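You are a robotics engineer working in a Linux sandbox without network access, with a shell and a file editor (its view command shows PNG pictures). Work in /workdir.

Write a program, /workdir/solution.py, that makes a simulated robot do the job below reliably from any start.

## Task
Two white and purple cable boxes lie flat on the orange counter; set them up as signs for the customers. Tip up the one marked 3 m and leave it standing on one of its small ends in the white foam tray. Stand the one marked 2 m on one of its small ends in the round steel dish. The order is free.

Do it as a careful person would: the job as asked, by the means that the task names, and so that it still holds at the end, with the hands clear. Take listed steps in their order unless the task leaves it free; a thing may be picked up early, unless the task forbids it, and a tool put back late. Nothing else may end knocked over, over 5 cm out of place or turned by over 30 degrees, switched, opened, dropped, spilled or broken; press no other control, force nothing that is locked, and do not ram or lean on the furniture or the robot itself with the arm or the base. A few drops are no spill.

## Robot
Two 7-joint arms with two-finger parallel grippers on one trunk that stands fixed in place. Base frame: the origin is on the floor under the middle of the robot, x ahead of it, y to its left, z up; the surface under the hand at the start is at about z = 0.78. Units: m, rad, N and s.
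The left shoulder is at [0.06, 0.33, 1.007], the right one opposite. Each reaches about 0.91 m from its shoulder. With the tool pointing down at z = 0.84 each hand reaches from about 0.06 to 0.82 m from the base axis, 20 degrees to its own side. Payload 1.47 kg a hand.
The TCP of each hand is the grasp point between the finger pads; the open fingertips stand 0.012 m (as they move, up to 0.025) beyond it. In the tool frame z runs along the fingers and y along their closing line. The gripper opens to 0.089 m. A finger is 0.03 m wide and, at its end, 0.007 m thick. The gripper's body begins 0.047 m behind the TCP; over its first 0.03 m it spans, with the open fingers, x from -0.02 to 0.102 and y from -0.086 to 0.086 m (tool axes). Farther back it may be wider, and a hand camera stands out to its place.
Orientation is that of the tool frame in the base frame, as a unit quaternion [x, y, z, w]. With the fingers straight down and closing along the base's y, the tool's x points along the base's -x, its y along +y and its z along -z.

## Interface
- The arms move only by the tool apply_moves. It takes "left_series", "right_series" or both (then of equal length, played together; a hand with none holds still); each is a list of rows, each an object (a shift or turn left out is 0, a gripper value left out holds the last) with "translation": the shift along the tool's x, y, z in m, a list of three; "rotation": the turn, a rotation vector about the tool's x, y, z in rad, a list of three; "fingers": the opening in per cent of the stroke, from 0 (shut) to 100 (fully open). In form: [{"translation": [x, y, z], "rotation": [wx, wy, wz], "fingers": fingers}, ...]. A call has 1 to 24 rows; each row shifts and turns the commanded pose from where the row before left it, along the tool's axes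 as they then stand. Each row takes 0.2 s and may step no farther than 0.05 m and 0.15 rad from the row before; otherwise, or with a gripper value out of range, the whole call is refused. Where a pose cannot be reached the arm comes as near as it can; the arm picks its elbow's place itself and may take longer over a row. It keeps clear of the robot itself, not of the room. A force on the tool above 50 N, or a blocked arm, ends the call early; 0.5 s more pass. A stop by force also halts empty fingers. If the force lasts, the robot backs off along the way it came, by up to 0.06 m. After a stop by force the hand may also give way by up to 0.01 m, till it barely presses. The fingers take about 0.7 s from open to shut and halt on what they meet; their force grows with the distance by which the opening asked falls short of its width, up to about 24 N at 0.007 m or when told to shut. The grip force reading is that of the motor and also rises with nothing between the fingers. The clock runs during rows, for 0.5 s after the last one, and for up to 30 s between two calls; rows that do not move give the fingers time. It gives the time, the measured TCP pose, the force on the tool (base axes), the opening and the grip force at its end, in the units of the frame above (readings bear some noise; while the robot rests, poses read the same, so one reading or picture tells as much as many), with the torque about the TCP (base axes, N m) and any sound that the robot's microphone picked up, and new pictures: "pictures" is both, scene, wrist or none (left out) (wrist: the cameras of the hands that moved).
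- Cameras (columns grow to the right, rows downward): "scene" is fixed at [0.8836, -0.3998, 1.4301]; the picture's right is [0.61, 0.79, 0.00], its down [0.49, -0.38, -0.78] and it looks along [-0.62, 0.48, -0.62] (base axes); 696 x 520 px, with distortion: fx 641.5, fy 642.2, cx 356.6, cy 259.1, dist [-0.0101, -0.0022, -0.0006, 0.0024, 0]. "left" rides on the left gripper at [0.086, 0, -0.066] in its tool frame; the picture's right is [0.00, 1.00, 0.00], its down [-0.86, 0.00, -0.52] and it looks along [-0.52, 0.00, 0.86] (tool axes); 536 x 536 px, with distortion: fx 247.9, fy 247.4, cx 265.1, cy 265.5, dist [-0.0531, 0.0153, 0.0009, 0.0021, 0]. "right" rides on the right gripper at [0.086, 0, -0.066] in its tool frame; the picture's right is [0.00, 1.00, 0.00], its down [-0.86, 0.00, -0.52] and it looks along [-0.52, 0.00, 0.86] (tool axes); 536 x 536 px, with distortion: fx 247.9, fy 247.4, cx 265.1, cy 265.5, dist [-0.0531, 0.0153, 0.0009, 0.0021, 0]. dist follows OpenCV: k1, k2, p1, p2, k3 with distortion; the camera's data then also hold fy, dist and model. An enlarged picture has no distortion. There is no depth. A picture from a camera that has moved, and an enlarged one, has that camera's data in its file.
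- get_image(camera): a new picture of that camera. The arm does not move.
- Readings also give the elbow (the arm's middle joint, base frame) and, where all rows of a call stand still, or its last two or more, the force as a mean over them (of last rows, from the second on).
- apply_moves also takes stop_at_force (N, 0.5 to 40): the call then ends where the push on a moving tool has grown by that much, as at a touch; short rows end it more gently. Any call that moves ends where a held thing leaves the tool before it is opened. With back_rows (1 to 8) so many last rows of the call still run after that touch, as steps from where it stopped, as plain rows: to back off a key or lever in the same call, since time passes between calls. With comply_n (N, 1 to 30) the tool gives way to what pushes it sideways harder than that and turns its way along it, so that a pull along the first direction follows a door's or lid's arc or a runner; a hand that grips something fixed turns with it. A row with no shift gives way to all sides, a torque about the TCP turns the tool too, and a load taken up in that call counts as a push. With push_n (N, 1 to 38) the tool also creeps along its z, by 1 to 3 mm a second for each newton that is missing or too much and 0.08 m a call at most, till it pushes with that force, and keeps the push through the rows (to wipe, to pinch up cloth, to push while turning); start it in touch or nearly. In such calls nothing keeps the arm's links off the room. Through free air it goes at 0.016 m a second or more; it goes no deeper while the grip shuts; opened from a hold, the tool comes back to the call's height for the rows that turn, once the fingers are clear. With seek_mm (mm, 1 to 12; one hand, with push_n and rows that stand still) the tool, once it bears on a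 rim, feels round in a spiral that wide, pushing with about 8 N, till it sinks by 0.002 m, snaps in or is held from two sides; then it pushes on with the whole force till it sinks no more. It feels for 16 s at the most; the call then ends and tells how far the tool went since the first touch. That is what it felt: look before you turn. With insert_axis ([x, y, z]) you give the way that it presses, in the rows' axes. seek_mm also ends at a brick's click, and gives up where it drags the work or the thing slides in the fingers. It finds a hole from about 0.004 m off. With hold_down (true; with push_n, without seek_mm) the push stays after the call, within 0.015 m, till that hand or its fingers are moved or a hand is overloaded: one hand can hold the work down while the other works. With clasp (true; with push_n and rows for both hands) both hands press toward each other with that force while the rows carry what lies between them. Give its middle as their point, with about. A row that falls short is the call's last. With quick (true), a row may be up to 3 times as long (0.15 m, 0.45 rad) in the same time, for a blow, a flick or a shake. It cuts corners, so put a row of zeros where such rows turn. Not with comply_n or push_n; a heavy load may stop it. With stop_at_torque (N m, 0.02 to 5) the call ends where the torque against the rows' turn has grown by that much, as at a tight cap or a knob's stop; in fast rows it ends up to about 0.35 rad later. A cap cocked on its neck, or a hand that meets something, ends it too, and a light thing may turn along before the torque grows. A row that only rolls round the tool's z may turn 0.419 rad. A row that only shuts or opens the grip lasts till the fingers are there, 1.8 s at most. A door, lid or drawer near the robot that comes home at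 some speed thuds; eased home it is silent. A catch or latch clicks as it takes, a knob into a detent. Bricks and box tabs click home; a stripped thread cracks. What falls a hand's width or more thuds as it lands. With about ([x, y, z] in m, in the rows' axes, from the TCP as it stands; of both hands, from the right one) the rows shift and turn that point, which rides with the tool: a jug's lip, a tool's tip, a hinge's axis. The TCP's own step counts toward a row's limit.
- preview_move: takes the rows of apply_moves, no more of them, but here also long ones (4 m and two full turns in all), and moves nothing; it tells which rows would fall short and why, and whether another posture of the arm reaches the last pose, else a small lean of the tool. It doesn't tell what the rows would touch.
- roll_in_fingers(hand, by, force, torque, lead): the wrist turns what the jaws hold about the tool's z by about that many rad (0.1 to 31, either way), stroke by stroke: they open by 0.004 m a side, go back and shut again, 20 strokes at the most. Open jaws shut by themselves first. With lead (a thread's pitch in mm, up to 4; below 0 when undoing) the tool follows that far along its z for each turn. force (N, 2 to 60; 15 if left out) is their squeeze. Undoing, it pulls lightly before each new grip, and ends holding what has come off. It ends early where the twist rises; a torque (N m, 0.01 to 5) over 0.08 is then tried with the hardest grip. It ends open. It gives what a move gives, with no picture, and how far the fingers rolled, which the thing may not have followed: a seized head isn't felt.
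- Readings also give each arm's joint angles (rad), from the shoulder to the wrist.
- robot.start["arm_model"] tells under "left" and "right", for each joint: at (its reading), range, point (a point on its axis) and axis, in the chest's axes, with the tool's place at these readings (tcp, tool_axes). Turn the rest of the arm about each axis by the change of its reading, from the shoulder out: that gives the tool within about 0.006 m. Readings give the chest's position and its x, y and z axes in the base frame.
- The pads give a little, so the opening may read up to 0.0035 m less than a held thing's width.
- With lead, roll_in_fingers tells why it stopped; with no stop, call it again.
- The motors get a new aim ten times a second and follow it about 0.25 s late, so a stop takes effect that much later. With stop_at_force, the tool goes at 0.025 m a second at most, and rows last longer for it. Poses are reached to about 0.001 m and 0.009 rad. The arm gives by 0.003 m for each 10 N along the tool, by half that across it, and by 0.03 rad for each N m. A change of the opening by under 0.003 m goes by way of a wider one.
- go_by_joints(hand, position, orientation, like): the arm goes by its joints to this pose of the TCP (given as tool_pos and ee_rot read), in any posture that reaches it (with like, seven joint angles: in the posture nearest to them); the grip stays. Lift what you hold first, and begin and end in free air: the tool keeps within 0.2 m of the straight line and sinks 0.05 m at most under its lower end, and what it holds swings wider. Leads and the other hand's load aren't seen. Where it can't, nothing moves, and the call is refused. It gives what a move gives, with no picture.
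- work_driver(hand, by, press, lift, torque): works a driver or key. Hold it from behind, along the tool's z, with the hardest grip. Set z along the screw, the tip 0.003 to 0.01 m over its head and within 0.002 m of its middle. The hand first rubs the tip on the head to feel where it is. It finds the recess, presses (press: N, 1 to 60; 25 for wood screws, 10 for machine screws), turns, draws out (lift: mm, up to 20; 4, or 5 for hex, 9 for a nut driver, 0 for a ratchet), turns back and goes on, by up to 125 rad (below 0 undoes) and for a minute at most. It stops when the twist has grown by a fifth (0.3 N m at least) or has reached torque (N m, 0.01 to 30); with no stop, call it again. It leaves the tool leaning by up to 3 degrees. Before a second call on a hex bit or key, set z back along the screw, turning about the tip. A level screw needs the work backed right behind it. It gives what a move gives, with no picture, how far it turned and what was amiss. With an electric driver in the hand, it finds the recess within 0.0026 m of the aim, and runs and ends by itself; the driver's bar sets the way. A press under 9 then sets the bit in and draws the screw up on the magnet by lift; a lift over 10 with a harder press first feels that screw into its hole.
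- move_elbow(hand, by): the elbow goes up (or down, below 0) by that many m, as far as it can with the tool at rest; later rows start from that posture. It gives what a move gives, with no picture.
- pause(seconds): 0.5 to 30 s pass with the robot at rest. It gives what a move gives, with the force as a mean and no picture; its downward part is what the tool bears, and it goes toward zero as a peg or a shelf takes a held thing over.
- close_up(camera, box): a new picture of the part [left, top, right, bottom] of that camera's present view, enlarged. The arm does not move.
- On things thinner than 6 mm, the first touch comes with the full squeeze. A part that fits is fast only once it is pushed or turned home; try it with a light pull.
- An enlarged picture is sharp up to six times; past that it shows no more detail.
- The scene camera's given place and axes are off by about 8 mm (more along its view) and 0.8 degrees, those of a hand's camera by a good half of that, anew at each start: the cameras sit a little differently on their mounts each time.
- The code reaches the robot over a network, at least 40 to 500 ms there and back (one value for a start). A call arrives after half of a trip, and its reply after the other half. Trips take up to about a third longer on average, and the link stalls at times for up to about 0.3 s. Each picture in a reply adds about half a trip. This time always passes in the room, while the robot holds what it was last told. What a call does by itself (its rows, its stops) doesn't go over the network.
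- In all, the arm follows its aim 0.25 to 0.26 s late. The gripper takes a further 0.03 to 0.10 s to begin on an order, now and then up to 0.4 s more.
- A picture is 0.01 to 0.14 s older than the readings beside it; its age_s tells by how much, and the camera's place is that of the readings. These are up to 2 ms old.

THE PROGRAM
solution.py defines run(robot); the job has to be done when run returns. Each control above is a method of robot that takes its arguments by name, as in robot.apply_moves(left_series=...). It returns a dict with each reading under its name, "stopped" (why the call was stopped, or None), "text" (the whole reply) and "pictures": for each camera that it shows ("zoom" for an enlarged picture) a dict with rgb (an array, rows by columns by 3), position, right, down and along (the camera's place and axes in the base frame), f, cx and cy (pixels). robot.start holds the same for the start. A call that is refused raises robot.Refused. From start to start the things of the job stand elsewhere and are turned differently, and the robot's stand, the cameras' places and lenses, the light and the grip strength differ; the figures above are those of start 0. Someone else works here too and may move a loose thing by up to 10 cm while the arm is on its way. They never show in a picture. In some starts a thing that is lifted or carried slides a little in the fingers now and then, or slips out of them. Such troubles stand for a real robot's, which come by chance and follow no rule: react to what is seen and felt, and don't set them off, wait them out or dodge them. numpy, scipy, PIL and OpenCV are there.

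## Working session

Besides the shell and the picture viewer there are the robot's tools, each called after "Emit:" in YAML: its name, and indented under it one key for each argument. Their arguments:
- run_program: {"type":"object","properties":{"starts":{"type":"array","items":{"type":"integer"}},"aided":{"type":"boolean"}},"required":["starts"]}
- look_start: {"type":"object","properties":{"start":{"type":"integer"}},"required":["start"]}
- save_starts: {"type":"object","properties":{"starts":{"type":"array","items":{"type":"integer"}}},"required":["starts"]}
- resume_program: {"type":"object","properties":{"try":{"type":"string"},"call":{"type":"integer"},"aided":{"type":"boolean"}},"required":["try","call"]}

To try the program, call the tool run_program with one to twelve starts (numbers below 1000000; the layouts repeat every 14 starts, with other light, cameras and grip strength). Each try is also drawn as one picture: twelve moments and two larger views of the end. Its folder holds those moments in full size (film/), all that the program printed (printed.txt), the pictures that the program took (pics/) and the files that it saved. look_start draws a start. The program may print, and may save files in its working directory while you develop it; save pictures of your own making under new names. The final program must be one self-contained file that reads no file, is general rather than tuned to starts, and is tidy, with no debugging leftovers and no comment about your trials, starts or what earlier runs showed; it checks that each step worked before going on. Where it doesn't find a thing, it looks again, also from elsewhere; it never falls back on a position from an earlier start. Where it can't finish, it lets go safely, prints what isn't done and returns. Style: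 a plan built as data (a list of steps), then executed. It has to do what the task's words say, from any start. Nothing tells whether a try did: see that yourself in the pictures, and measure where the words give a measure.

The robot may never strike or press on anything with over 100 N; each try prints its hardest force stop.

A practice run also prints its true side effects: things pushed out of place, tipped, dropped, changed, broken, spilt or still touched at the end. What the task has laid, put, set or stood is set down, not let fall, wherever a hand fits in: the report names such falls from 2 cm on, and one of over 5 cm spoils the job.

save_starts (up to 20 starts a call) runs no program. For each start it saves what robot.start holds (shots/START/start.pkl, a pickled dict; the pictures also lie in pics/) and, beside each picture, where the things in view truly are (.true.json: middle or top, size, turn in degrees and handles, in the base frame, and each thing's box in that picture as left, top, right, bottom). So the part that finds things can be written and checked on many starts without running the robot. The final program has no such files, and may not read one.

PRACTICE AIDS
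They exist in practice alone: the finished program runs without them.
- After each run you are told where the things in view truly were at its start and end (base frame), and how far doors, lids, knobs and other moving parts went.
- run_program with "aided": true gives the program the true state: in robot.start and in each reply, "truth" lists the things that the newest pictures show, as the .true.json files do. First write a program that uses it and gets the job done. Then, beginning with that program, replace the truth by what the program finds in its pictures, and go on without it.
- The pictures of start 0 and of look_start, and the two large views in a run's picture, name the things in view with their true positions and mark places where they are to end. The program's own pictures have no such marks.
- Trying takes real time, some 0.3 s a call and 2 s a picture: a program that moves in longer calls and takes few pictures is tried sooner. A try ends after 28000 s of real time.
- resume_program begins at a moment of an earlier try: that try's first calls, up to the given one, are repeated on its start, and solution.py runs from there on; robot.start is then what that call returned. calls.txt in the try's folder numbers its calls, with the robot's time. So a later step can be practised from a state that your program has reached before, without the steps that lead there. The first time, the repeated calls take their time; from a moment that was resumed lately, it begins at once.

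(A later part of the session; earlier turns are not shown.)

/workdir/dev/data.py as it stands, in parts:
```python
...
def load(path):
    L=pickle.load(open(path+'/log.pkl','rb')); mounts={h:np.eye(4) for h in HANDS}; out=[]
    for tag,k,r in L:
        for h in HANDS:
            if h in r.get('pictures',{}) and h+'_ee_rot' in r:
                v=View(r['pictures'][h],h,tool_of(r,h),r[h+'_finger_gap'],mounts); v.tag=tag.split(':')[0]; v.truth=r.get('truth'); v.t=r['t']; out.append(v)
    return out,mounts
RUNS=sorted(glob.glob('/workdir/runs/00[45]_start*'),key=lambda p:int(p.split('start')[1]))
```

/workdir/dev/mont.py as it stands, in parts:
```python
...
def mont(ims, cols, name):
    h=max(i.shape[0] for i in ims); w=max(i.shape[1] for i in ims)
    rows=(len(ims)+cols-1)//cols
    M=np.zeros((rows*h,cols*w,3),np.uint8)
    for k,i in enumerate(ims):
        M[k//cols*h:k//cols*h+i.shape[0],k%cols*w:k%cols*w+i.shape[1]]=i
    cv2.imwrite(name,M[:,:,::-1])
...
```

View /workdir/dev/log.png

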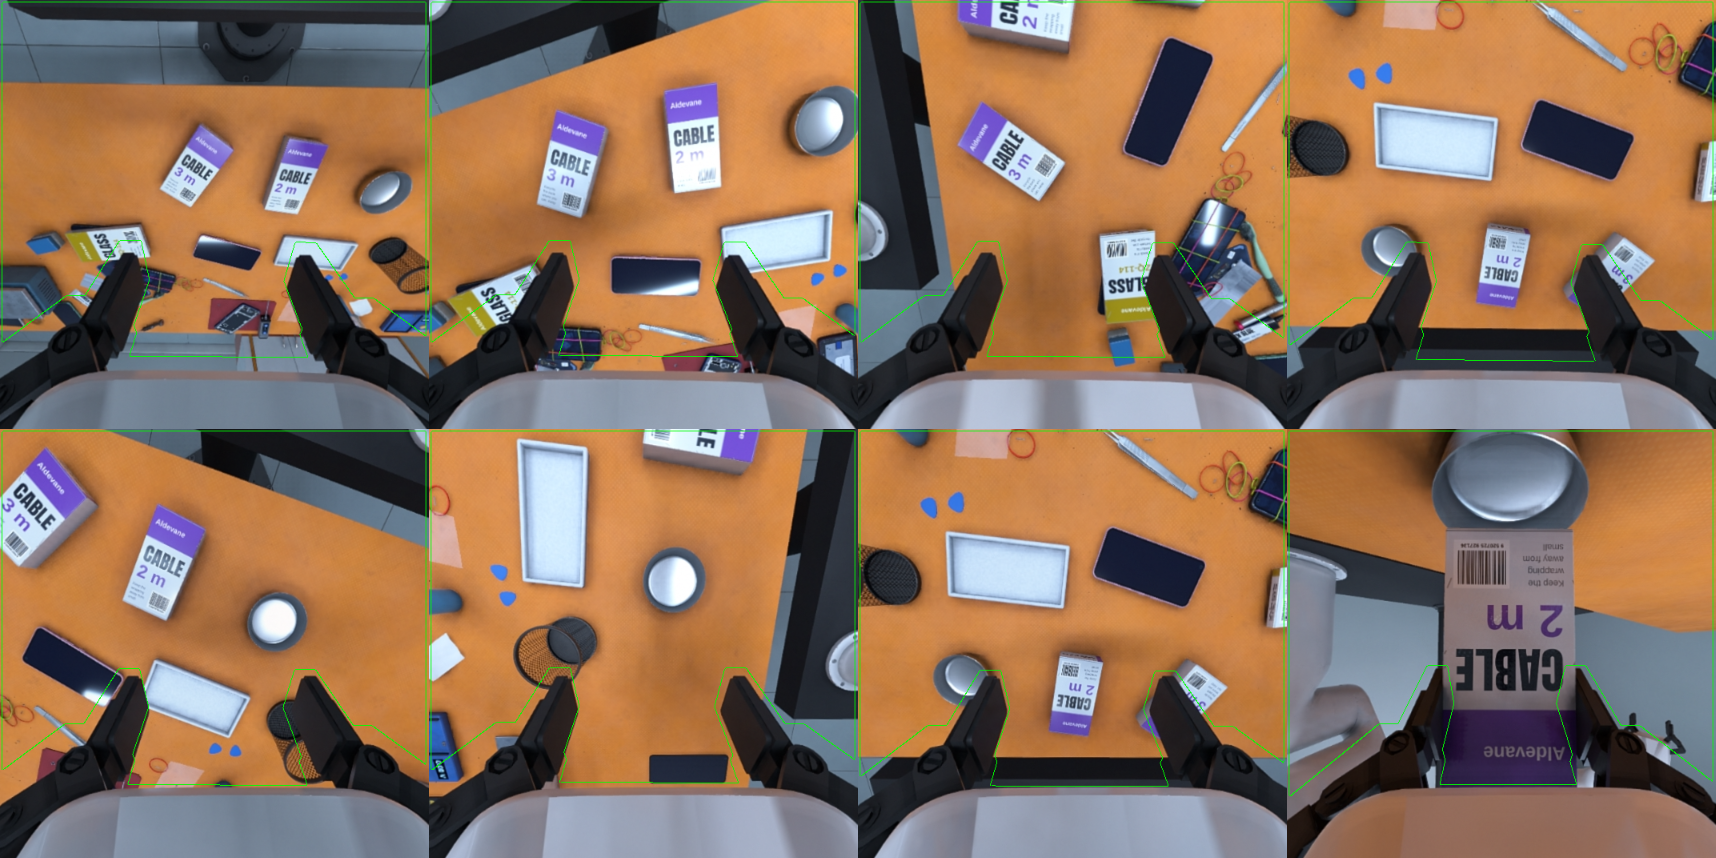

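```bash
cd /workdir; ls; ls dev runs; cat dev/motion.py
```

```text
dev
pics
runs
shots
solution.py
start0
dev:
__pycache__
aid.py
aided1.py
base.py
data.py
explore1.py
g.png
kin.py
log.png
m_left0.png
m_left1.png
m_left2.png
m_right0.png
m_right1.png
m_right2.png
m_scene0.png
m_scene1.png
m_scene2.png
mont.py
motion.py
rec.py
showlog.py
t1.py
t2.py
t3.py
truth.py
vision.py

runs:
002_start0
003_start0
004_start0
004_start1
004_start2
005_start10
005_start3
005_start4
005_start5
005_start6
005_start7
005_start8
005_start9
006_start4
007_start11
007_start12
007_start13
007_start14
007_start15
007_start16
007_start2
007_start6
import itertools
import numpy as np, cv2
from scipy.spatial.transform import Rotation

UP = np.array([0.0, 0.0, 1.0])
COUNTER = 0.78
BOX = np.array([0.07, 0.14, 0.03])
HANDS = ("left", "right")
SIDE = {"left": 1.0, "right": -1.0}


def turn(vector):
    vector = np.asarray(vector, float)
    return Rotation.from_rotvec(vector.reshape(-1, 3)).as_matrix().reshape(vector.shape[:-1] + (3, 3))


def turn_of(matrix):
    return Rotation.from_matrix(matrix.reshape(-1, 3, 3)).as_rotvec().reshape(matrix.shape[:-2] + (3,))


def frame(axes=np.eye(3), origin=(0, 0, 0)):
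    axes, origin = np.asarray(axes, float), np.asarray(origin, float)
    pose = np.zeros(np.broadcast_shapes(axes.shape[:-2], origin.shape[:-1]) + (4, 4))
    pose[..., :3, :3], pose[..., :3, 3], pose[..., 3, 3] = axes, origin, 1
    return pose


inv = np.linalg.inv


def carry(pose, points):
    return points @ np.swapaxes(pose[..., :3, :3], -1, -2) + pose[..., None, :3, 3]


def shifted(pose, shift):
    return frame(origin=shift) @ pose


def backed(pose, distance):
    return pose @ frame(origin=(0, 0, -distance))


def tool_pose(origin, yaw, tilt):
    return frame(turn(yaw * UP) @ np.diag([-1.0, 1, -1]) @ turn([0, tilt, 0]), origin)


def between(a, b, step=0.04, angle=0.13):
    swing, shift = turn_of(a[:3, :3].T @ b[:3, :3]), b[:3, 3] - a[:3, 3]
    count = int(np.ceil(max(np.linalg.norm(shift) / step, np.linalg.norm(swing) / angle, 1)))
    share = np.arange(1, count + 1)[:, None] / count
    return list(frame(a[:3, :3] @ turn(share * swing), a[:3, 3] + share * shift))


def block(low, high, pitch=0.012):
    ticks = [np.linspace(a, b, int(np.ceil((b - a) / pitch)) + 1) for a, b in zip(low, high)]
    points = np.stack(np.meshgrid(*ticks), -1).reshape(-1, 3)
    return points[(np.isclose(points, low) | np.isclose(points, high)).any(1)]


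FINGERS = np.vstack([block((-0.015, 0.044, -0.005), (0.015, 0.052, 0.014)),
                     block((-0.015, 0.044, -0.035), (0.015, 0.058, -0.005))])
KNUCKLE = block((-0.012, 0.05, -0.085), (0.012, 0.086, -0.04), 0.02)
HAND_SHAPE = np.vstack([FINGERS, FINGERS * (1, -1, 1), KNUCKLE, KNUCKLE * (1, -1, 1),
                        block((-0.023, -0.052, -0.08), (0.023, 0.052, -0.047), 0.022),
                        block((-0.038, -0.05, -0.26), (0.038, 0.05, -0.09), 0.03),
                        block((-0.058, -0.018, -0.118), (-0.03, 0.018, -0.078), 0.02),
                        block((0.07, -0.016, -0.1), (0.106, 0.016, -0.06), 0.02)])
BOX_SHAPE = block(-BOX / 2, BOX / 2, 0.018)


class Arm:
    def __init__(self, start, hand):
        model = start["arm_model"][hand]
        axes, chest = np.array(start["chest axes"]).T, np.array(start["chest position"])
        self.rest = np.array(model["at"])
        self.low, self.high = np.array(model["range"]).T
        self.points = np.array(model["point"]) @ axes.T + chest
        self.axes = np.array(model["axis"]) @ axes.T
        self.axes /= np.linalg.norm(self.axes, axis=1, keepdims=True)
        self.tool = frame(turn(turn_of(axes @ np.array(model["tool_axes"]).T)), axes @ model["tcp"] + chest)
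        self.side = SIDE[hand]

    def forward(self, joints):
        rotation, shift = np.tile(np.eye(3), (len(joints), 1, 1)), np.zeros((len(joints), 3))
        axes, points = [], []
        for axis, point, angle in zip(self.axes, self.points, (joints - self.rest).T):
            axes.append(rotation @ axis)
            points.append(rotation @ point + shift)
            rotation = rotation @ turn(angle[:, None] * axis)
            shift = points[-1] - rotation @ point
        pose, axes, points = frame(rotation, shift) @ self.tool, np.stack(axes, 1), np.stack(points, 1)
        jacobian = np.concatenate([np.cross(axes, pose[:, None, :3, 3] - points), axes], 2).swapaxes(1, 2)
        return pose, jacobian, points

    def step(self, joints, goals, damping=1e-5):
        pose, jacobian, points = self.forward(joints)
        miss = np.hstack([goals[..., :3, 3] - pose[:, :3, 3],
                          turn_of(goals[..., :3, :3] @ pose[:, :3, :3].swapaxes(1, 2))])
        normal = jacobian @ jacobian.swapaxes(1, 2) + damping * np.eye(6)
        change = (jacobian.swapaxes(1, 2) @ np.linalg.solve(normal, miss[..., None]))[..., 0]
        change /= np.maximum(1, np.abs(change).max(1, keepdims=True) / 0.5)
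        return joints + change, np.linalg.norm(miss * [1, 1, 1, 0.2, 0.2, 0.2], axis=1), points

    def strain(self, joints, points):
        """0 for an easy posture, over 1 for one at a joint's end or against the robot's body."""
        margin = np.minimum(joints - self.low, self.high - joints).min(1)
        links = np.concatenate([points[:, [3, 4, 6]], (points[:, [3]] + points[:, [4]]) / 2], 1)
        mast = np.linalg.norm(links[..., :2], axis=2).min(1)
        column = np.linalg.norm(points[:, [4, 6], :2] - self.points[0, :2], axis=2).min(1)
        return np.max([(0.45 - margin) / 0.35, (0.24 - mast) / 0.1, (0.25 - column) / 0.09,
                       (1.2 - points[:, 3, 2]) / 0.14, (0.9 - joints[:, 3]) / 0.45, 0 * margin], axis=0)

    def postures(self, goal, count=6):
        rng = np.random.default_rng(0)
        joints = rng.uniform([-1.2, -0.9, -1.2, 1.2, -0.8, 0.3, -3], [1.6, 0.9, 1.2, 2.4, 0.8, 2, 3], (60, 7))
        for _ in range(30):
            joints, miss, points = self.step(joints, goal, 1e-3)
            joints[:, ::2] = (joints[:, ::2] + np.pi) % (2 * np.pi) - np.pi
        strain = self.strain(joints, points) + 10 * (miss > 1e-3)
        chosen = []
        for index in np.argsort(strain + 0.02 * np.abs(joints[:, [0, 2, 4]]).sum(1)):
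            if strain[index] < 1 and all(np.linalg.norm(joints[index] - other) > 0.7 for other in chosen):
                chosen.append(joints[index])
        return chosen[:count]

    def follow(self, joints, paths):
        """Worst strain and the joints' travel for each posture along its path."""
        worst, travel = np.zeros(len(joints)), np.zeros(len(joints))
        for goals in paths.swapaxes(0, 1):
            before = joints
            for _ in range(3):
                joints, miss, points = self.step(joints, goals)
            jump = np.abs(joints - before).max(1)
            worst = np.max([worst, self.strain(joints, points), 2.0 * (miss > 0.002), (jump - 0.3) / 0.3], axis=0)
            travel += jump
        return worst, travel


class Relief:
    ORIGIN, CELL, SHAPE = np.array([0.1, -0.7]), 0.004, (210, 350)

    def __init__(self, heights):
        self.heights = heights
        self.grown = {}

    @classmethod
    def cells(cls):
        return np.stack(np.meshgrid(*map(np.arange, cls.SHAPE), indexing="ij"), -1) * cls.CELL + cls.ORIGIN

    def lack(self, points, margin):
        """How far the points have to rise to be clear by the margin, sideways."""
        if margin not in self.grown:
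            size = 2 * int(round(margin / self.CELL)) + 1
            self.grown[margin] = cv2.dilate(self.heights, cv2.getStructuringElement(cv2.MORPH_ELLIPSE, (size, size)))
        index = np.clip(np.rint((points[..., :2] - self.ORIGIN) / self.CELL).astype(int), 0, np.array(self.SHAPE) - 1)
        return (self.grown[margin][index[..., 0], index[..., 1]] - points[..., 2]).max(-1)


def grasp_in_box(end, side, lean, along=0.03):
    """Tool pose in the box's frame: `end` will be the top, the hand is on the `side` face."""
    z = -(np.sin(lean) * end + np.cos(lean) * side)
    x = np.sin(lean) * side - np.cos(lean) * end
    depth = np.abs(side) @ BOX / 2 - 0.005
    return frame(np.column_stack([x, np.cross(z, x), z]), along * end + depth * side)


def uprighting(pose, end):
    axis = pose[:3, :3] @ end
    pivot = np.cross(axis, UP)
    return pivot / max(np.linalg.norm(pivot), 1e-9) * np.arccos(np.clip(axis[2], -1, 1))


def carry_paths(box, grasp, end, spins, foot, relief, hover):
    """Tool poses (spins x steps) from the lift to the hover over the foot point."""
    share = np.linspace(0, 1, 29)
    tip = turn(share[:, None] * uprighting(box, end)) @ box[:3, :3]
    axes = turn(spins[:, None, None] * share[:, None] * UP) @ tip
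    goal = foot + (BOX[1] / 2 + hover) * UP
    boxes = frame(axes, box[:3, 3] + share[:, None] * (goal - box[:3, 3]))
    boxes[..., 2, 3] = 0
    shape = np.vstack([BOX_SHAPE, carry(grasp, HAND_SHAPE)])
    height = relief.lack(carry(boxes, shape), 0.02) + 0.018
    height[:, -1] = np.maximum(height[:, -1], goal[2])
    height[:, 0] = np.maximum(height[:, 0], box[2, 3] + 0.03)
    apart = np.maximum(np.abs(share[:, None] - share) * 28 - 1, 0)
    boxes[..., 2, 3] = (height[:, None, :] - 0.012 * apart).max(2)
    return boxes @ grasp


def plan_transfer(arms, box, foot, relief, hover, fit, verbose=False):
    spins = np.radians(np.arange(-345, 346, 15))
    options = []
    side = np.array([0, 0, np.sign(box[2, 2])])
    for sign, lean in itertools.product((1, -1), np.radians((42, 34, 26))):
        end = np.array([0, sign, 0.0])
        grasp = grasp_in_box(end, side, lean)
        pick = box @ grasp
        approach = np.array([backed(pick, d) for d in (0.11, 0.08, 0.05, 0.025, 0)])
        paths = carry_paths(box, grasp, end, spins, foot, relief, hover)
        stood = paths[:, -1] @ inv(grasp)
        stood[:, :3, 3] = foot + BOX[1] / 2 * UP
        place = stood @ grasp
        leave = np.stack([backed(place, d) for d in (0, 0.03, 0.06, 0.09)], 1)
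        near = np.concatenate([np.broadcast_to(approach, (len(spins),) + approach.shape), leave], 1)
        points = carry(near, HAND_SHAPE).reshape(len(spins), -1, 3)
        cost = 400 * np.maximum(relief.lack(points, 0.004), 0) + 30 * np.maximum(relief.lack(points, 0.02), 0)
        cost += 30 * np.maximum((paths @ inv(grasp))[..., 2, 3].max(1) - stood[:, 2, 3] - hover, 0)
        cost += 4 * (sign < 0) + 1.5 * abs(lean - np.radians(40)) + fit(stood)
        whole = np.concatenate([near[:, :5], paths, leave], 1)
        for hand, arm in arms.items():
            wrist = backed(place, 0.22)[:, :3, 3]
            within = np.flatnonzero(np.linalg.norm(wrist - arm.points[0], axis=1) < 0.72)
            for posture in arm.postures(approach[0]):
                options += [(hand, posture, whole[i], cost[i], grasp, end, spins[i], lean) for i in within]
    plans = []
    for hand, arm in arms.items():
        own = [o for o in options if o[0] == hand]
        if own:
            worst, travel = arm.follow(np.array([o[1] for o in own]), np.array([o[2] for o in own]))
            plans += [(o[3] + 2 * w ** 2 + 0.1 * t, w, t, o) for o, w, t in zip(own, worst, travel) if w < 1]
    plans.sort(key=lambda p: p[0])
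    return plans
```

```bash
cd /workdir; cat dev/vision.py; cat dev/data.py; cat dev/rec.py; cat dev/aid.py; cat dev/truth.py; cat dev/mont.py
```

```text
from motion import *
from scipy.optimize import least_squares
from functools import cached_property


def corners(low, high):
    return np.array(list(itertools.product(*zip(low, high))), float)


class View:
    """A picture from a hand's camera, free of distortion, with the camera's pose."""

    def __init__(self, picture, hand, tool, gap, mounts):
        self.hand, self.tool, self.gap, self.mounts = hand, tool, gap, mounts
        axes = np.column_stack([picture[name] for name in ("right", "down", "along")])
        self.given = frame(turn(turn_of(axes)), picture["position"])
        self.lens = np.array([[picture["f"], 0, picture["cx"]],
                              [0, picture.get("fy", picture["f"]), picture["cy"]], [0, 0, 1]])
        self.rgb = cv2.undistort(picture["rgb"], self.lens, np.array(picture.get("dist", np.zeros(5)), float))
        self.size = self.rgb.shape[1::-1]

    @property
    def pose(self):
        return self.given @ self.mounts[self.hand]

    def project(self, points):
        pose = self.pose
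        local = (points - pose[:3, 3]) @ (pose[:3, :3] @ self.lens.T)
        return np.where(local[..., 2:] > 0.005, local[..., :2] / np.maximum(local[..., 2:], 0.005), -1e4)

    def sample(self, image, pixels):
        flat = np.clip(pixels, -9, 9999).astype(np.float32).reshape(-1, 2)
        rows = np.resize(flat, (-(-len(flat) // 512), 512, 2))
        values = cv2.remap(image, rows, None, cv2.INTER_LINEAR)
        return values.reshape((-1,) + image.shape[2:])[:len(flat)].reshape(pixels.shape[:-1] + image.shape[2:])

    def cover(self, solids, spare):
        """Mask of the pixels that convex solids (their corners) take up, grown by some pixels."""
        mask = np.zeros(self.size[::-1], np.uint8)
        for solid in solids:
            pixels = self.project(solid)
            pixels = pixels[pixels[:, 0] > -1e4]
            if len(pixels) > 2:
                cv2.fillConvexPoly(mask, cv2.convexHull(np.rint(pixels).astype(np.int32)), 1)
        return cv2.dilate(mask, cv2.getStructuringElement(cv2.MORPH_ELLIPSE, (2 * spare + 1,) * 2)) > 0

    def clear_of_hand(self, spare):
        half = self.gap / 2
        finger = corners((-0.016, half, -0.04), (0.016, half + 0.012, 0.016 + (0.089 - self.gap) / 5))
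        knuckle = np.vstack([corners((-0.012, half - 0.004, -0.045), (0.016, half + 0.02, -0.02)),
                             corners((-0.012, 0.04, -0.085), (0.012, half + 0.044, -0.055))])
        body = corners((-0.023, -0.052, -0.075), (0.023, 0.052, -0.045))
        solids = [finger, knuckle, finger * (1, -1, 1), knuckle * (1, -1, 1), body]
        clear = ~self.cover([carry(self.tool, solid) for solid in solids], spare)
        clear[:3] = clear[-3:] = clear[:, :3] = clear[:, -3:] = False
        return clear.astype(np.float32)


def plan_grid(low, high, cell, height):
    x, y = np.meshgrid(np.arange(low[0], high[0], cell), np.arange(low[1], high[1], cell), indexing="ij")
    return np.stack([x, y, np.full_like(x, height)], -1)


def calibrate(views, mounts):
    """Finds how the cameras sit on their mounts: rays to the same feature have to meet."""
    cell = 0.001
    grid = plan_grid((0.25, -0.6), (0.9, 0.6), cell, COUNTER + 0.015)
    sift, found = cv2.SIFT_create(1500, contrastThreshold=0.02), []
    for view in views:
        pixels = view.project(grid)
        grey = view.sample(view.rgb[..., 1], pixels)
        near = np.linalg.norm(grid - view.pose[:3, 3], axis=2) < 0.55
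        usable = cv2.erode(((view.sample(view.clear_of_hand(18), pixels) > 0.99) & near).astype(np.uint8), np.ones((9, 9)))
        keys, codes = sift.detectAndCompute(grey, usable)
        spots = grid[0, 0] + cell * np.array([(key.pt[1], key.pt[0], 0) for key in keys]).reshape(-1, 3)
        found.append((spots, carry(inv(view.pose), spots), codes))
    index, rays = [], []
    for a, b in itertools.combinations(range(len(views)), 2):
        if min(len(found[a][0]), len(found[b][0])) < 2:
            continue
        for best, second in cv2.BFMatcher().knnMatch(found[a][2], found[b][2], k=2):
            i, j = best.queryIdx, best.trainIdx
            if best.distance < 0.75 * second.distance and np.linalg.norm(found[a][0][i] - found[b][0][j]) < 0.05:
                index.append((a, b))
                rays.append((found[a][1][i], found[b][1][j]))
    index, rays = np.array(index), np.array(rays)
    given = np.array([view.given for view in views])
    owner = [HANDS.index(view.hand) for view in views]
    scale = np.tile([0.004] * 3 + [0.008] * 3, 2)

    def offsets(x):
        x = (x * scale).reshape(2, 6)
        return frame(turn(x[:, 3:]), x[:, :3])

    def gaps(x):
        poses = (given @ offsets(x)[owner])[index]
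        world = (poses[..., :3, :3] @ rays[..., None])[..., 0]
        normal = np.cross(world[:, 0], world[:, 1])
        return np.sum(normal * (poses[:, 1, :3, 3] - poses[:, 0, :3, 3]), 1) / np.linalg.norm(normal, axis=1)

    x = np.zeros(12)
    for noise in (0.004, 0.001, 0.0004):
        r = least_squares(lambda x: np.r_[gaps(x) / noise, 0.5 * x], x, loss="cauchy")
        x = r.x
    mounts.update(zip(HANDS, offsets(x)))
    sd = np.sqrt(np.diag(inv(r.jac.T @ r.jac))) * scale
    return x * scale, sd, len(index), np.median(np.abs(gaps(x))), np.mean(np.abs(gaps(x)) < 0.001)
import pickle,glob,re
from vision import *
np.set_printoptions(precision=2,suppress=True,linewidth=170)
def tool_of(r,h): return frame(Rotation.from_quat(r[h+'_ee_rot']).as_matrix(),r[h+'_tool_pos'])
def load(path):
    L=pickle.load(open(path+'/log.pkl','rb')); mounts={h:np.eye(4) for h in HANDS}; out=[]
    for tag,k,r in L:
        for h in HANDS:
            if h in r.get('pictures',{}) and h+'_ee_rot' in r:
                v=View(r['pictures'][h],h,tool_of(r,h),r[h+'_finger_gap'],mounts); v.tag=tag.split(':')[0]; v.truth=r.get('truth'); v.t=r['t']; out.append(v)
    return out,mounts
RUNS=sorted(glob.glob('/workdir/runs/00[45]_start*'),key=lambda p:int(p.split('start')[1]))
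import pickle,numpy as np
class Rec:
    """Wraps the robot, logs every reply and reports what moved."""
    def __init__(s,robot,quiet=False):
        s._r=robot; s.start=robot.start; s.Refused=robot.Refused; s.log=[('start',{},robot.start)]; s.tag=''; s.quiet=quiet
    def __getattr__(s,name):
        f=getattr(s._r,name)
        def call(**k):
            r=f(**k); s.log.append((s.tag+':'+name,{a:b for a,b in k.items()},r)); return r
        return call
    def save(s): pickle.dump(s.log,open('log.pkl','wb'))
from motion import *
def truth_pose(t):
    return frame(turn(np.radians(t['yaw'])*UP),t['centre'])
def truth_relief(T,skip=None):
    C=Relief.cells(); H=np.full(Relief.SHAPE,COUNTER,'f4')
    for t in T:
        if t is skip or 'size' not in t or 'yaw' not in t: continue
        l=(C-t['centre'][:2])@turn(np.radians(t['yaw'])*UP)[:2,:2]
        s=np.array(t['size'][:2])/2
        if t.get('tilt',0)>60: s=np.array([0.035,0.015])
        m=np.linalg.norm(l,axis=2)<s[0] if t['name'] in('pen pot','steel screw dish') else (np.abs(l)<s).all(2)
        H[m]=np.maximum(H[m],t['foot_top_z'][1])
    return Relief(H)
def tray_fit(yaw):
    def fit(stood):
        th=np.arctan2(stood[:,1,0],stood[:,0,0])-yaw
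        span=0.07*np.abs(np.sin(th))+0.03*np.abs(np.cos(th))
        return 100*np.maximum(span-0.05,0)+0.3*np.abs(np.sin(2*th))
    return fit
def dish_fit(stood): return 0.3*np.abs(stood[:,0,0])
import json,pickle,numpy as np,sys
def truth(s):
    T=[]
    for c in ['scene','left','right']:
        for t in json.load(open(f'/workdir/shots/{s}/pics/000_{c}.true.json'))['things']:
            if 'centre' in t and not any(u['name']==t['name'] and u['centre']==t['centre'] for u in T): T.append(t)
    return T
if __name__=='__main__':
  others={}
  for s in range(20):
    d=pickle.load(open(f'shots/{s}/start.pkl','rb'))
    line=f"{s:2d} "
    for t in sorted(truth(s),key=lambda t:t['name']):
        if t['name'] in('boxed cable','foam screen tray','steel screw dish','pen pot'):
            line+=f"{t['name'][:4]} {t['centre']} {t.get('yaw','')} | "
        others.setdefault(t['name'],[]).append((s,t['centre'],t.get('size')))
    print(line)
  for k,v in others.items(): print(k,v[0],len(v), set(str(x[2]) for x in v))
import pickle, numpy as np, cv2, sys
def mont(ims, cols, name):
    h=max(i.shape[0] for i in ims); w=max(i.shape[1] for i in ims)
    rows=(len(ims)+cols-1)//cols
    M=np.zeros((rows*h,cols*w,3),np.uint8)
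    for k,i in enumerate(ims):
        M[k//cols*h:k//cols*h+i.shape[0],k%cols*w:k%cols*w+i.shape[1]]=i
    cv2.imwrite(name,M[:,:,::-1])
if __name__=='__main__':
  for cam in ['scene','left','right']:
    for part,rng in enumerate([range(0,6),range(6,12),range(12,18)]):
        ims=[]
        for s in rng:
            d=pickle.load(open(f'shots/{s}/start.pkl','rb'))
            im=d['pictures'][cam]['rgb'].copy()
            cv2.putText(im,str(s),(5,25),0,1,(255,255,0),2)
            ims.append(im)
        mont(ims,3,f'dev/m_{cam}{part}.png')
```

```bash
cd /workdir; cat dev/aided1.py; cat solution.py
```

```text
import sys; sys.path.insert(0,'/workdir/dev')
from aid import *; from rec import Rec
np.set_printoptions(precision=3,suppress=True,linewidth=170)
CAM=np.array([0.086,0,-0.066])
class Bot:
    def __init__(s,r): s.r=r; s.last=r.start; s.arms={h:Arm(r.start,h) for h in HANDS}; s.seen={}
    def pose(s,h): return frame(Rotation.from_quat(s.last[h+'_ee_rot']).as_matrix(),s.last[h+'_tool_pos'])
    def note(s,h,tag):
        L=s.last
        extra={k:v for k,v in L.items() if k not in ('t','text','pictures','truth','stopped','chest position','chest axes','arm_model') and not k.startswith(('left_','right_','stopped')) and 'joints allow' not in k}
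        ch=[]
        for t in L['truth']:
            if t['name'] in('boxed cable','steel screw dish','foam screen tray','pen pot','phone'):
                key=(t['name'],tuple(t['centre']),t.get('yaw'),t.get('tilt'))
                if key not in s.seen:
                    s.seen[key]=1; loc=carry(inv(s.pose(h)),np.array([t['centre']]))[0]*1000
                    ch.append(f"{t['name'][:5]} {t['centre']} y{t.get('yaw')} t{t.get('tilt')} loc{np.round(loc) if np.linalg.norm(loc)<150 else ''}")
        print(f"{L['t']:.0f}",h[0],tag,(L['stopped'] or '')[:60],'gap',L[h+'_finger_gap'],extra or '',ch or '')
    def follow(s,h,poses,tag,pictures='none',**k):
        s.r.tag=tag; rows=[]; at=s.pose(h)
        for g in poses:
            for p in between(at,g,k.get('step',0.04)):
                d=inv(at)@p; rows.append({'translation':d[:3,3].tolist(),'rotation':turn_of(d[:3,:3]).tolist()}); at=p
        k.pop('step',None)
        while rows:
            part,rows=rows[:24],rows[24:]
            s.last=s.r.apply_moves(**{h+'_series':part},pictures='none' if rows else pictures,**k)
            if s.last['stopped']: break
        s.note(h,tag+f" {np.linalg.norm(s.pose(h)[:3,3]-poses[-1][:3,3])*1000:.0f}")
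        return not s.last['stopped']
    def jump(s,h,T,like=None,tag='jump'):
        s.r.tag=tag
        if like is None: like=s.arms[h].postures(T)[0]
        s.last=s.r.go_by_joints(hand=h,position=T[:3,3].tolist(),orientation=Rotation.from_matrix(T[:3,:3]).as_quat().tolist(),like=list(map(float,like)))
        s.note(h,tag+f" {np.abs(np.array(s.last[h+'_joint angles'])-like).max():.2f}")
    def look(s,h,tag,pictures='wrist'):
        s.r.tag=tag; s.last=s.r.apply_moves(**{h+'_series':[{}]},pictures=pictures)
    def grip(s,h,v,tag):
        s.r.tag=tag; s.last=s.r.apply_moves(**{h+'_series':[{'fingers':v}]}); s.note(h,tag)
    def things(s,name): return [t for t in s.last['truth'] if t['name']==name]
def park(h): return tool_pose((0.3,SIDE[h]*0.55,1.12),SIDE[h]*np.pi/2,0)
def go(robot):
    b=Bot(robot); b.note('left','start')
    b.jump('left',park('left'),tag='park')
    for h in ('right','left'):
        for (x,y,th) in ((0.42,0.08,0.3),(0.48,0.2,np.pi/2),(0.58,0.0,np.pi)):
            T=tool_pose((0,0,0),SIDE[h]*th,0.3); T[:3,3]=np.array([x,SIDE[h]*y,1.1])-T[:3,:3]@CAM
            b.jump(h,T,tag='survey'); b.look(h,'survey')
        b.jump(h,park(h),tag='park')
    b.look('left','scene','both')
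    boxes=b.things('boxed cable')
    for box,name,floor in ((boxes[0],'foam screen tray',0.784),(boxes[1],'steel screw dish',0.783)):
        for attempt in range(5):
            b.look('left','scene','scene')
            box=min(b.things('boxed cable'),key=lambda t:np.linalg.norm(np.array(t['centre'])-box['centre']))
            tg=b.things(name)[0]
            if box['tilt']>3: print('TILTED',box); break
            fit=tray_fit(np.radians(tg['yaw'])) if 'tray' in name else dish_fit
            P=plan_transfer(b.arms,truth_pose(box),np.array([*tg['centre'][:2],floor]),truth_relief(b.last['truth']+[t for _,_,r in robot.log[:16] for t in r['truth'] if t['name'] in('pen pot','alcohol bottle','phone')],box),0.035,fit)
            c,w,t,(h,posture,path,_,grasp,end,spin,lean)=P[0]
            print('plan',h,round(c,2),round(w,2),np.degrees(spin),np.degrees(lean))
            high=path[0].copy(); high[2,3]=1.0
            b.jump(h,high,posture,'high'); b.look(h,'high')
            b.follow(h,path[:3],'pre','wrist')
            now=min(b.things('boxed cable'),key=lambda t:np.linalg.norm(np.array(t['centre'])-box['centre']))
            if np.linalg.norm(np.array(now['centre'])-box['centre'])>0.003:
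                print('MOVED'); b.follow(h,[high],'up'); b.jump(h,park(h),tag='park'); continue
            b.follow(h,path[3:5],'down',stop_at_force=8)
            b.grip(h,0,'shut'); b.look(h,'shut','both')
            ok=b.follow(h,path[5:6],'lift',step=0.02)
            for k in range(6,34,7):
                if ok: ok=b.follow(h,path[k:k+7],'carry')
            b.look(h,'hover','both'); b.note(h,'hover')
            if not ok or b.last[h+'_finger_gap']<0.06:
                print('LOST'); b.grip(h,100,'open'); T=b.pose(h); T[2,3]=1.0; b.follow(h,[T],'up'); b.jump(h,park(h),tag='park'); continue
            now=b.things(name)[0]; d=np.array(now['centre'])-tg['centre']
            if np.linalg.norm(d)>0.002:
                print('TARGET MOVED',d); path=shifted(path,d); b.follow(h,path[33:34],'hover','wrist')
            held=min(b.things('boxed cable'),key=lambda t:np.linalg.norm(np.array(t['centre'])-b.pose(h)[:3,3]))
            pivot=frame(origin=held['centre']); axis=turn(np.radians(held['yaw'])*UP)[:,0]
            fix=frame(origin=np.array([*now['centre'][:2],floor+0.07+0.04]))@frame(turn(axis*np.radians(90-held['tilt'])))@inv(pivot)@b.pose(h)
            b.follow(h,[fix],'fix','wrist')
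            path=shifted(fix,[0,0,-0.04])@inv(path[34])@path
            b.follow(h,[shifted(path[34],[0,0,0.01])],'near','wrist',stop_at_force=3)
            b.follow(h,[shifted(path[34],[0,0,-0.01])],'touch','wrist',stop_at_force=3,step=0.002)
            b.grip(h,88,'open'); b.grip(h,100,'open')
            b.follow(h,path[35:],'leave','both',step=0.02)
            T=b.pose(h); T[2,3]=1.0; b.follow(h,[T],'up'); b.jump(h,park(h),tag='park')
            break
def run(robot):
    import contextlib
    r=Rec(robot)
    with open('out.txt','w') as f, contextlib.redirect_stdout(f):
        try: go(r)
        finally: r.save()
import sys; sys.path.insert(0,'/workdir/dev')
from aided1 import *
def go(robot):
    b=Bot(robot); b.jump('left',park('left')); b.jump('right',park('right')); b.look('left','scene','scene')
    T=robot.start['truth']
    def near(p): return min(b.things('boxed cable'),key=lambda t:np.linalg.norm(np.array(t['centre'])-p))
    for k,name in ((0,'tray'),(1,'dish')):
      box=[t for t in T if t['name']=='boxed cable'][k]; tg=[t for t in T if name in t['name']][0]
      for attempt in range(4):
        box=near(box['centre'])
        if box['tilt']>3: print('## tilted',box); break
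        P=plan_transfer(b.arms,truth_pose(box),np.array([*tg['centre'][:2],0.786]),truth_relief(b.last['truth']+[t for t in T if t['name']!='boxed cable'],box),0.045,lambda s:3*np.abs(s[:,0,2]+1))
        c,w,t,(h,posture,path,_,grasp,end,spin,lean)=P[0]
        high=path[0].copy(); high[2,3]=1.0
        b.jump(h,high,posture,'high'); b.follow(h,path[:3],'pre'); b.last=robot.pause(seconds=1.5)
        if np.linalg.norm(np.array(near(box['centre'])['centre'])-box['centre'])>0.003:
            print('## MOVED'); b.follow(h,[high],'up'); b.jump(h,park(h)); continue
        b.follow(h,path[3:5],'down',stop_at_force=8)
        b.grip(h,0,'shut'); t0=b.last['t']; p0=b.pose(h)[:3,3]; prev=None; ok=True; print('## grasp',name,b.last[h+'_grip_force'])
        for i in range(5,34,2):
            ok=b.follow(h,path[i-1:i+1][1 if i==5 else 0:],'carry')
            bx=near(b.pose(h)[:3,3]); loc=carry(inv(b.pose(h)),np.array([bx['centre']]))[0]*1000
            dt=bx['tilt']-90*(i-5)/28
            if prev is None or np.abs(loc-prev).max()>1.6 or not ok: print('##',i,f"t {b.last['t']-t0:.1f} moved {np.linalg.norm(b.pose(h)[:3,3]-p0):.3f}",loc.round(),f'tilt {bx["tilt"]} d {dt:.0f}',bx['foot_top_z'],b.last[h+'_finger_gap'],b.last[h+'_grip_force'],(b.last['stopped'] or '')[30:70]); prev=loc
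            if not ok: break
        if ok:
            held=near(b.pose(h)[:3,3]); axis=turn(np.radians(held['yaw'])*UP)[:,0]
            fix=frame(turn(axis*np.radians(90-held['tilt'])),np.array([*tg['centre'][:2],0.89]))@inv(frame(origin=held['centre']))@b.pose(h)
            b.follow(h,[fix],'fix'); b.follow(h,[shifted(fix,[0,0,-0.045])],'touch',stop_at_force=3,step=0.004)
            b.grip(h,88,'open')
        b.grip(h,100,'open'); b.follow(h,[backed(b.pose(h),0.08)],'leave'); Z=b.pose(h); Z[2,3]=1.0; b.follow(h,[Z],'up'); b.jump(h,park(h))
        if ok: break
def run(robot):
    import contextlib
    r=Rec(robot)
    with open('out.txt','w') as f, contextlib.redirect_stdout(f):
        try: go(r)
        except Exception as e: print('## crash',repr(e))
```

```bash
cd /workdir/dev; cat > t4.py <<'E'
from data import *; from mont import mont
V,m=load(RUNS[4]); print([(v.tag,v.hand) for v in V])
mont([v.rgb for v in V if v.tag=='survey'],3,'g.png')
mont([v.rgb for v in V if v.tag in('high','pre','shut','hover','near','leave')][:12],4,'log.png')
E
python t4.py
```

```text
[('start', 'left'), ('start', 'right'), ('survey', 'right'), ('survey', 'right'), ('survey', 'right'), ('survey', 'left'), ('survey', 'left'), ('survey', 'left'), ('scene', 'left'), ('high', 'right'), ('pre', 'right'), ('shut', 'right'), ('hover', 'right'), ('fix', 'right'), ('near', 'right'), ('touch', 'right'), ('leave', 'right'), ('high', 'left'), ('pre', 'left'), ('shut', 'left'), ('hover', 'left'), ('fix', 'left'), ('near', 'left'), ('touch', 'left'), ('leave', 'left')]
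```

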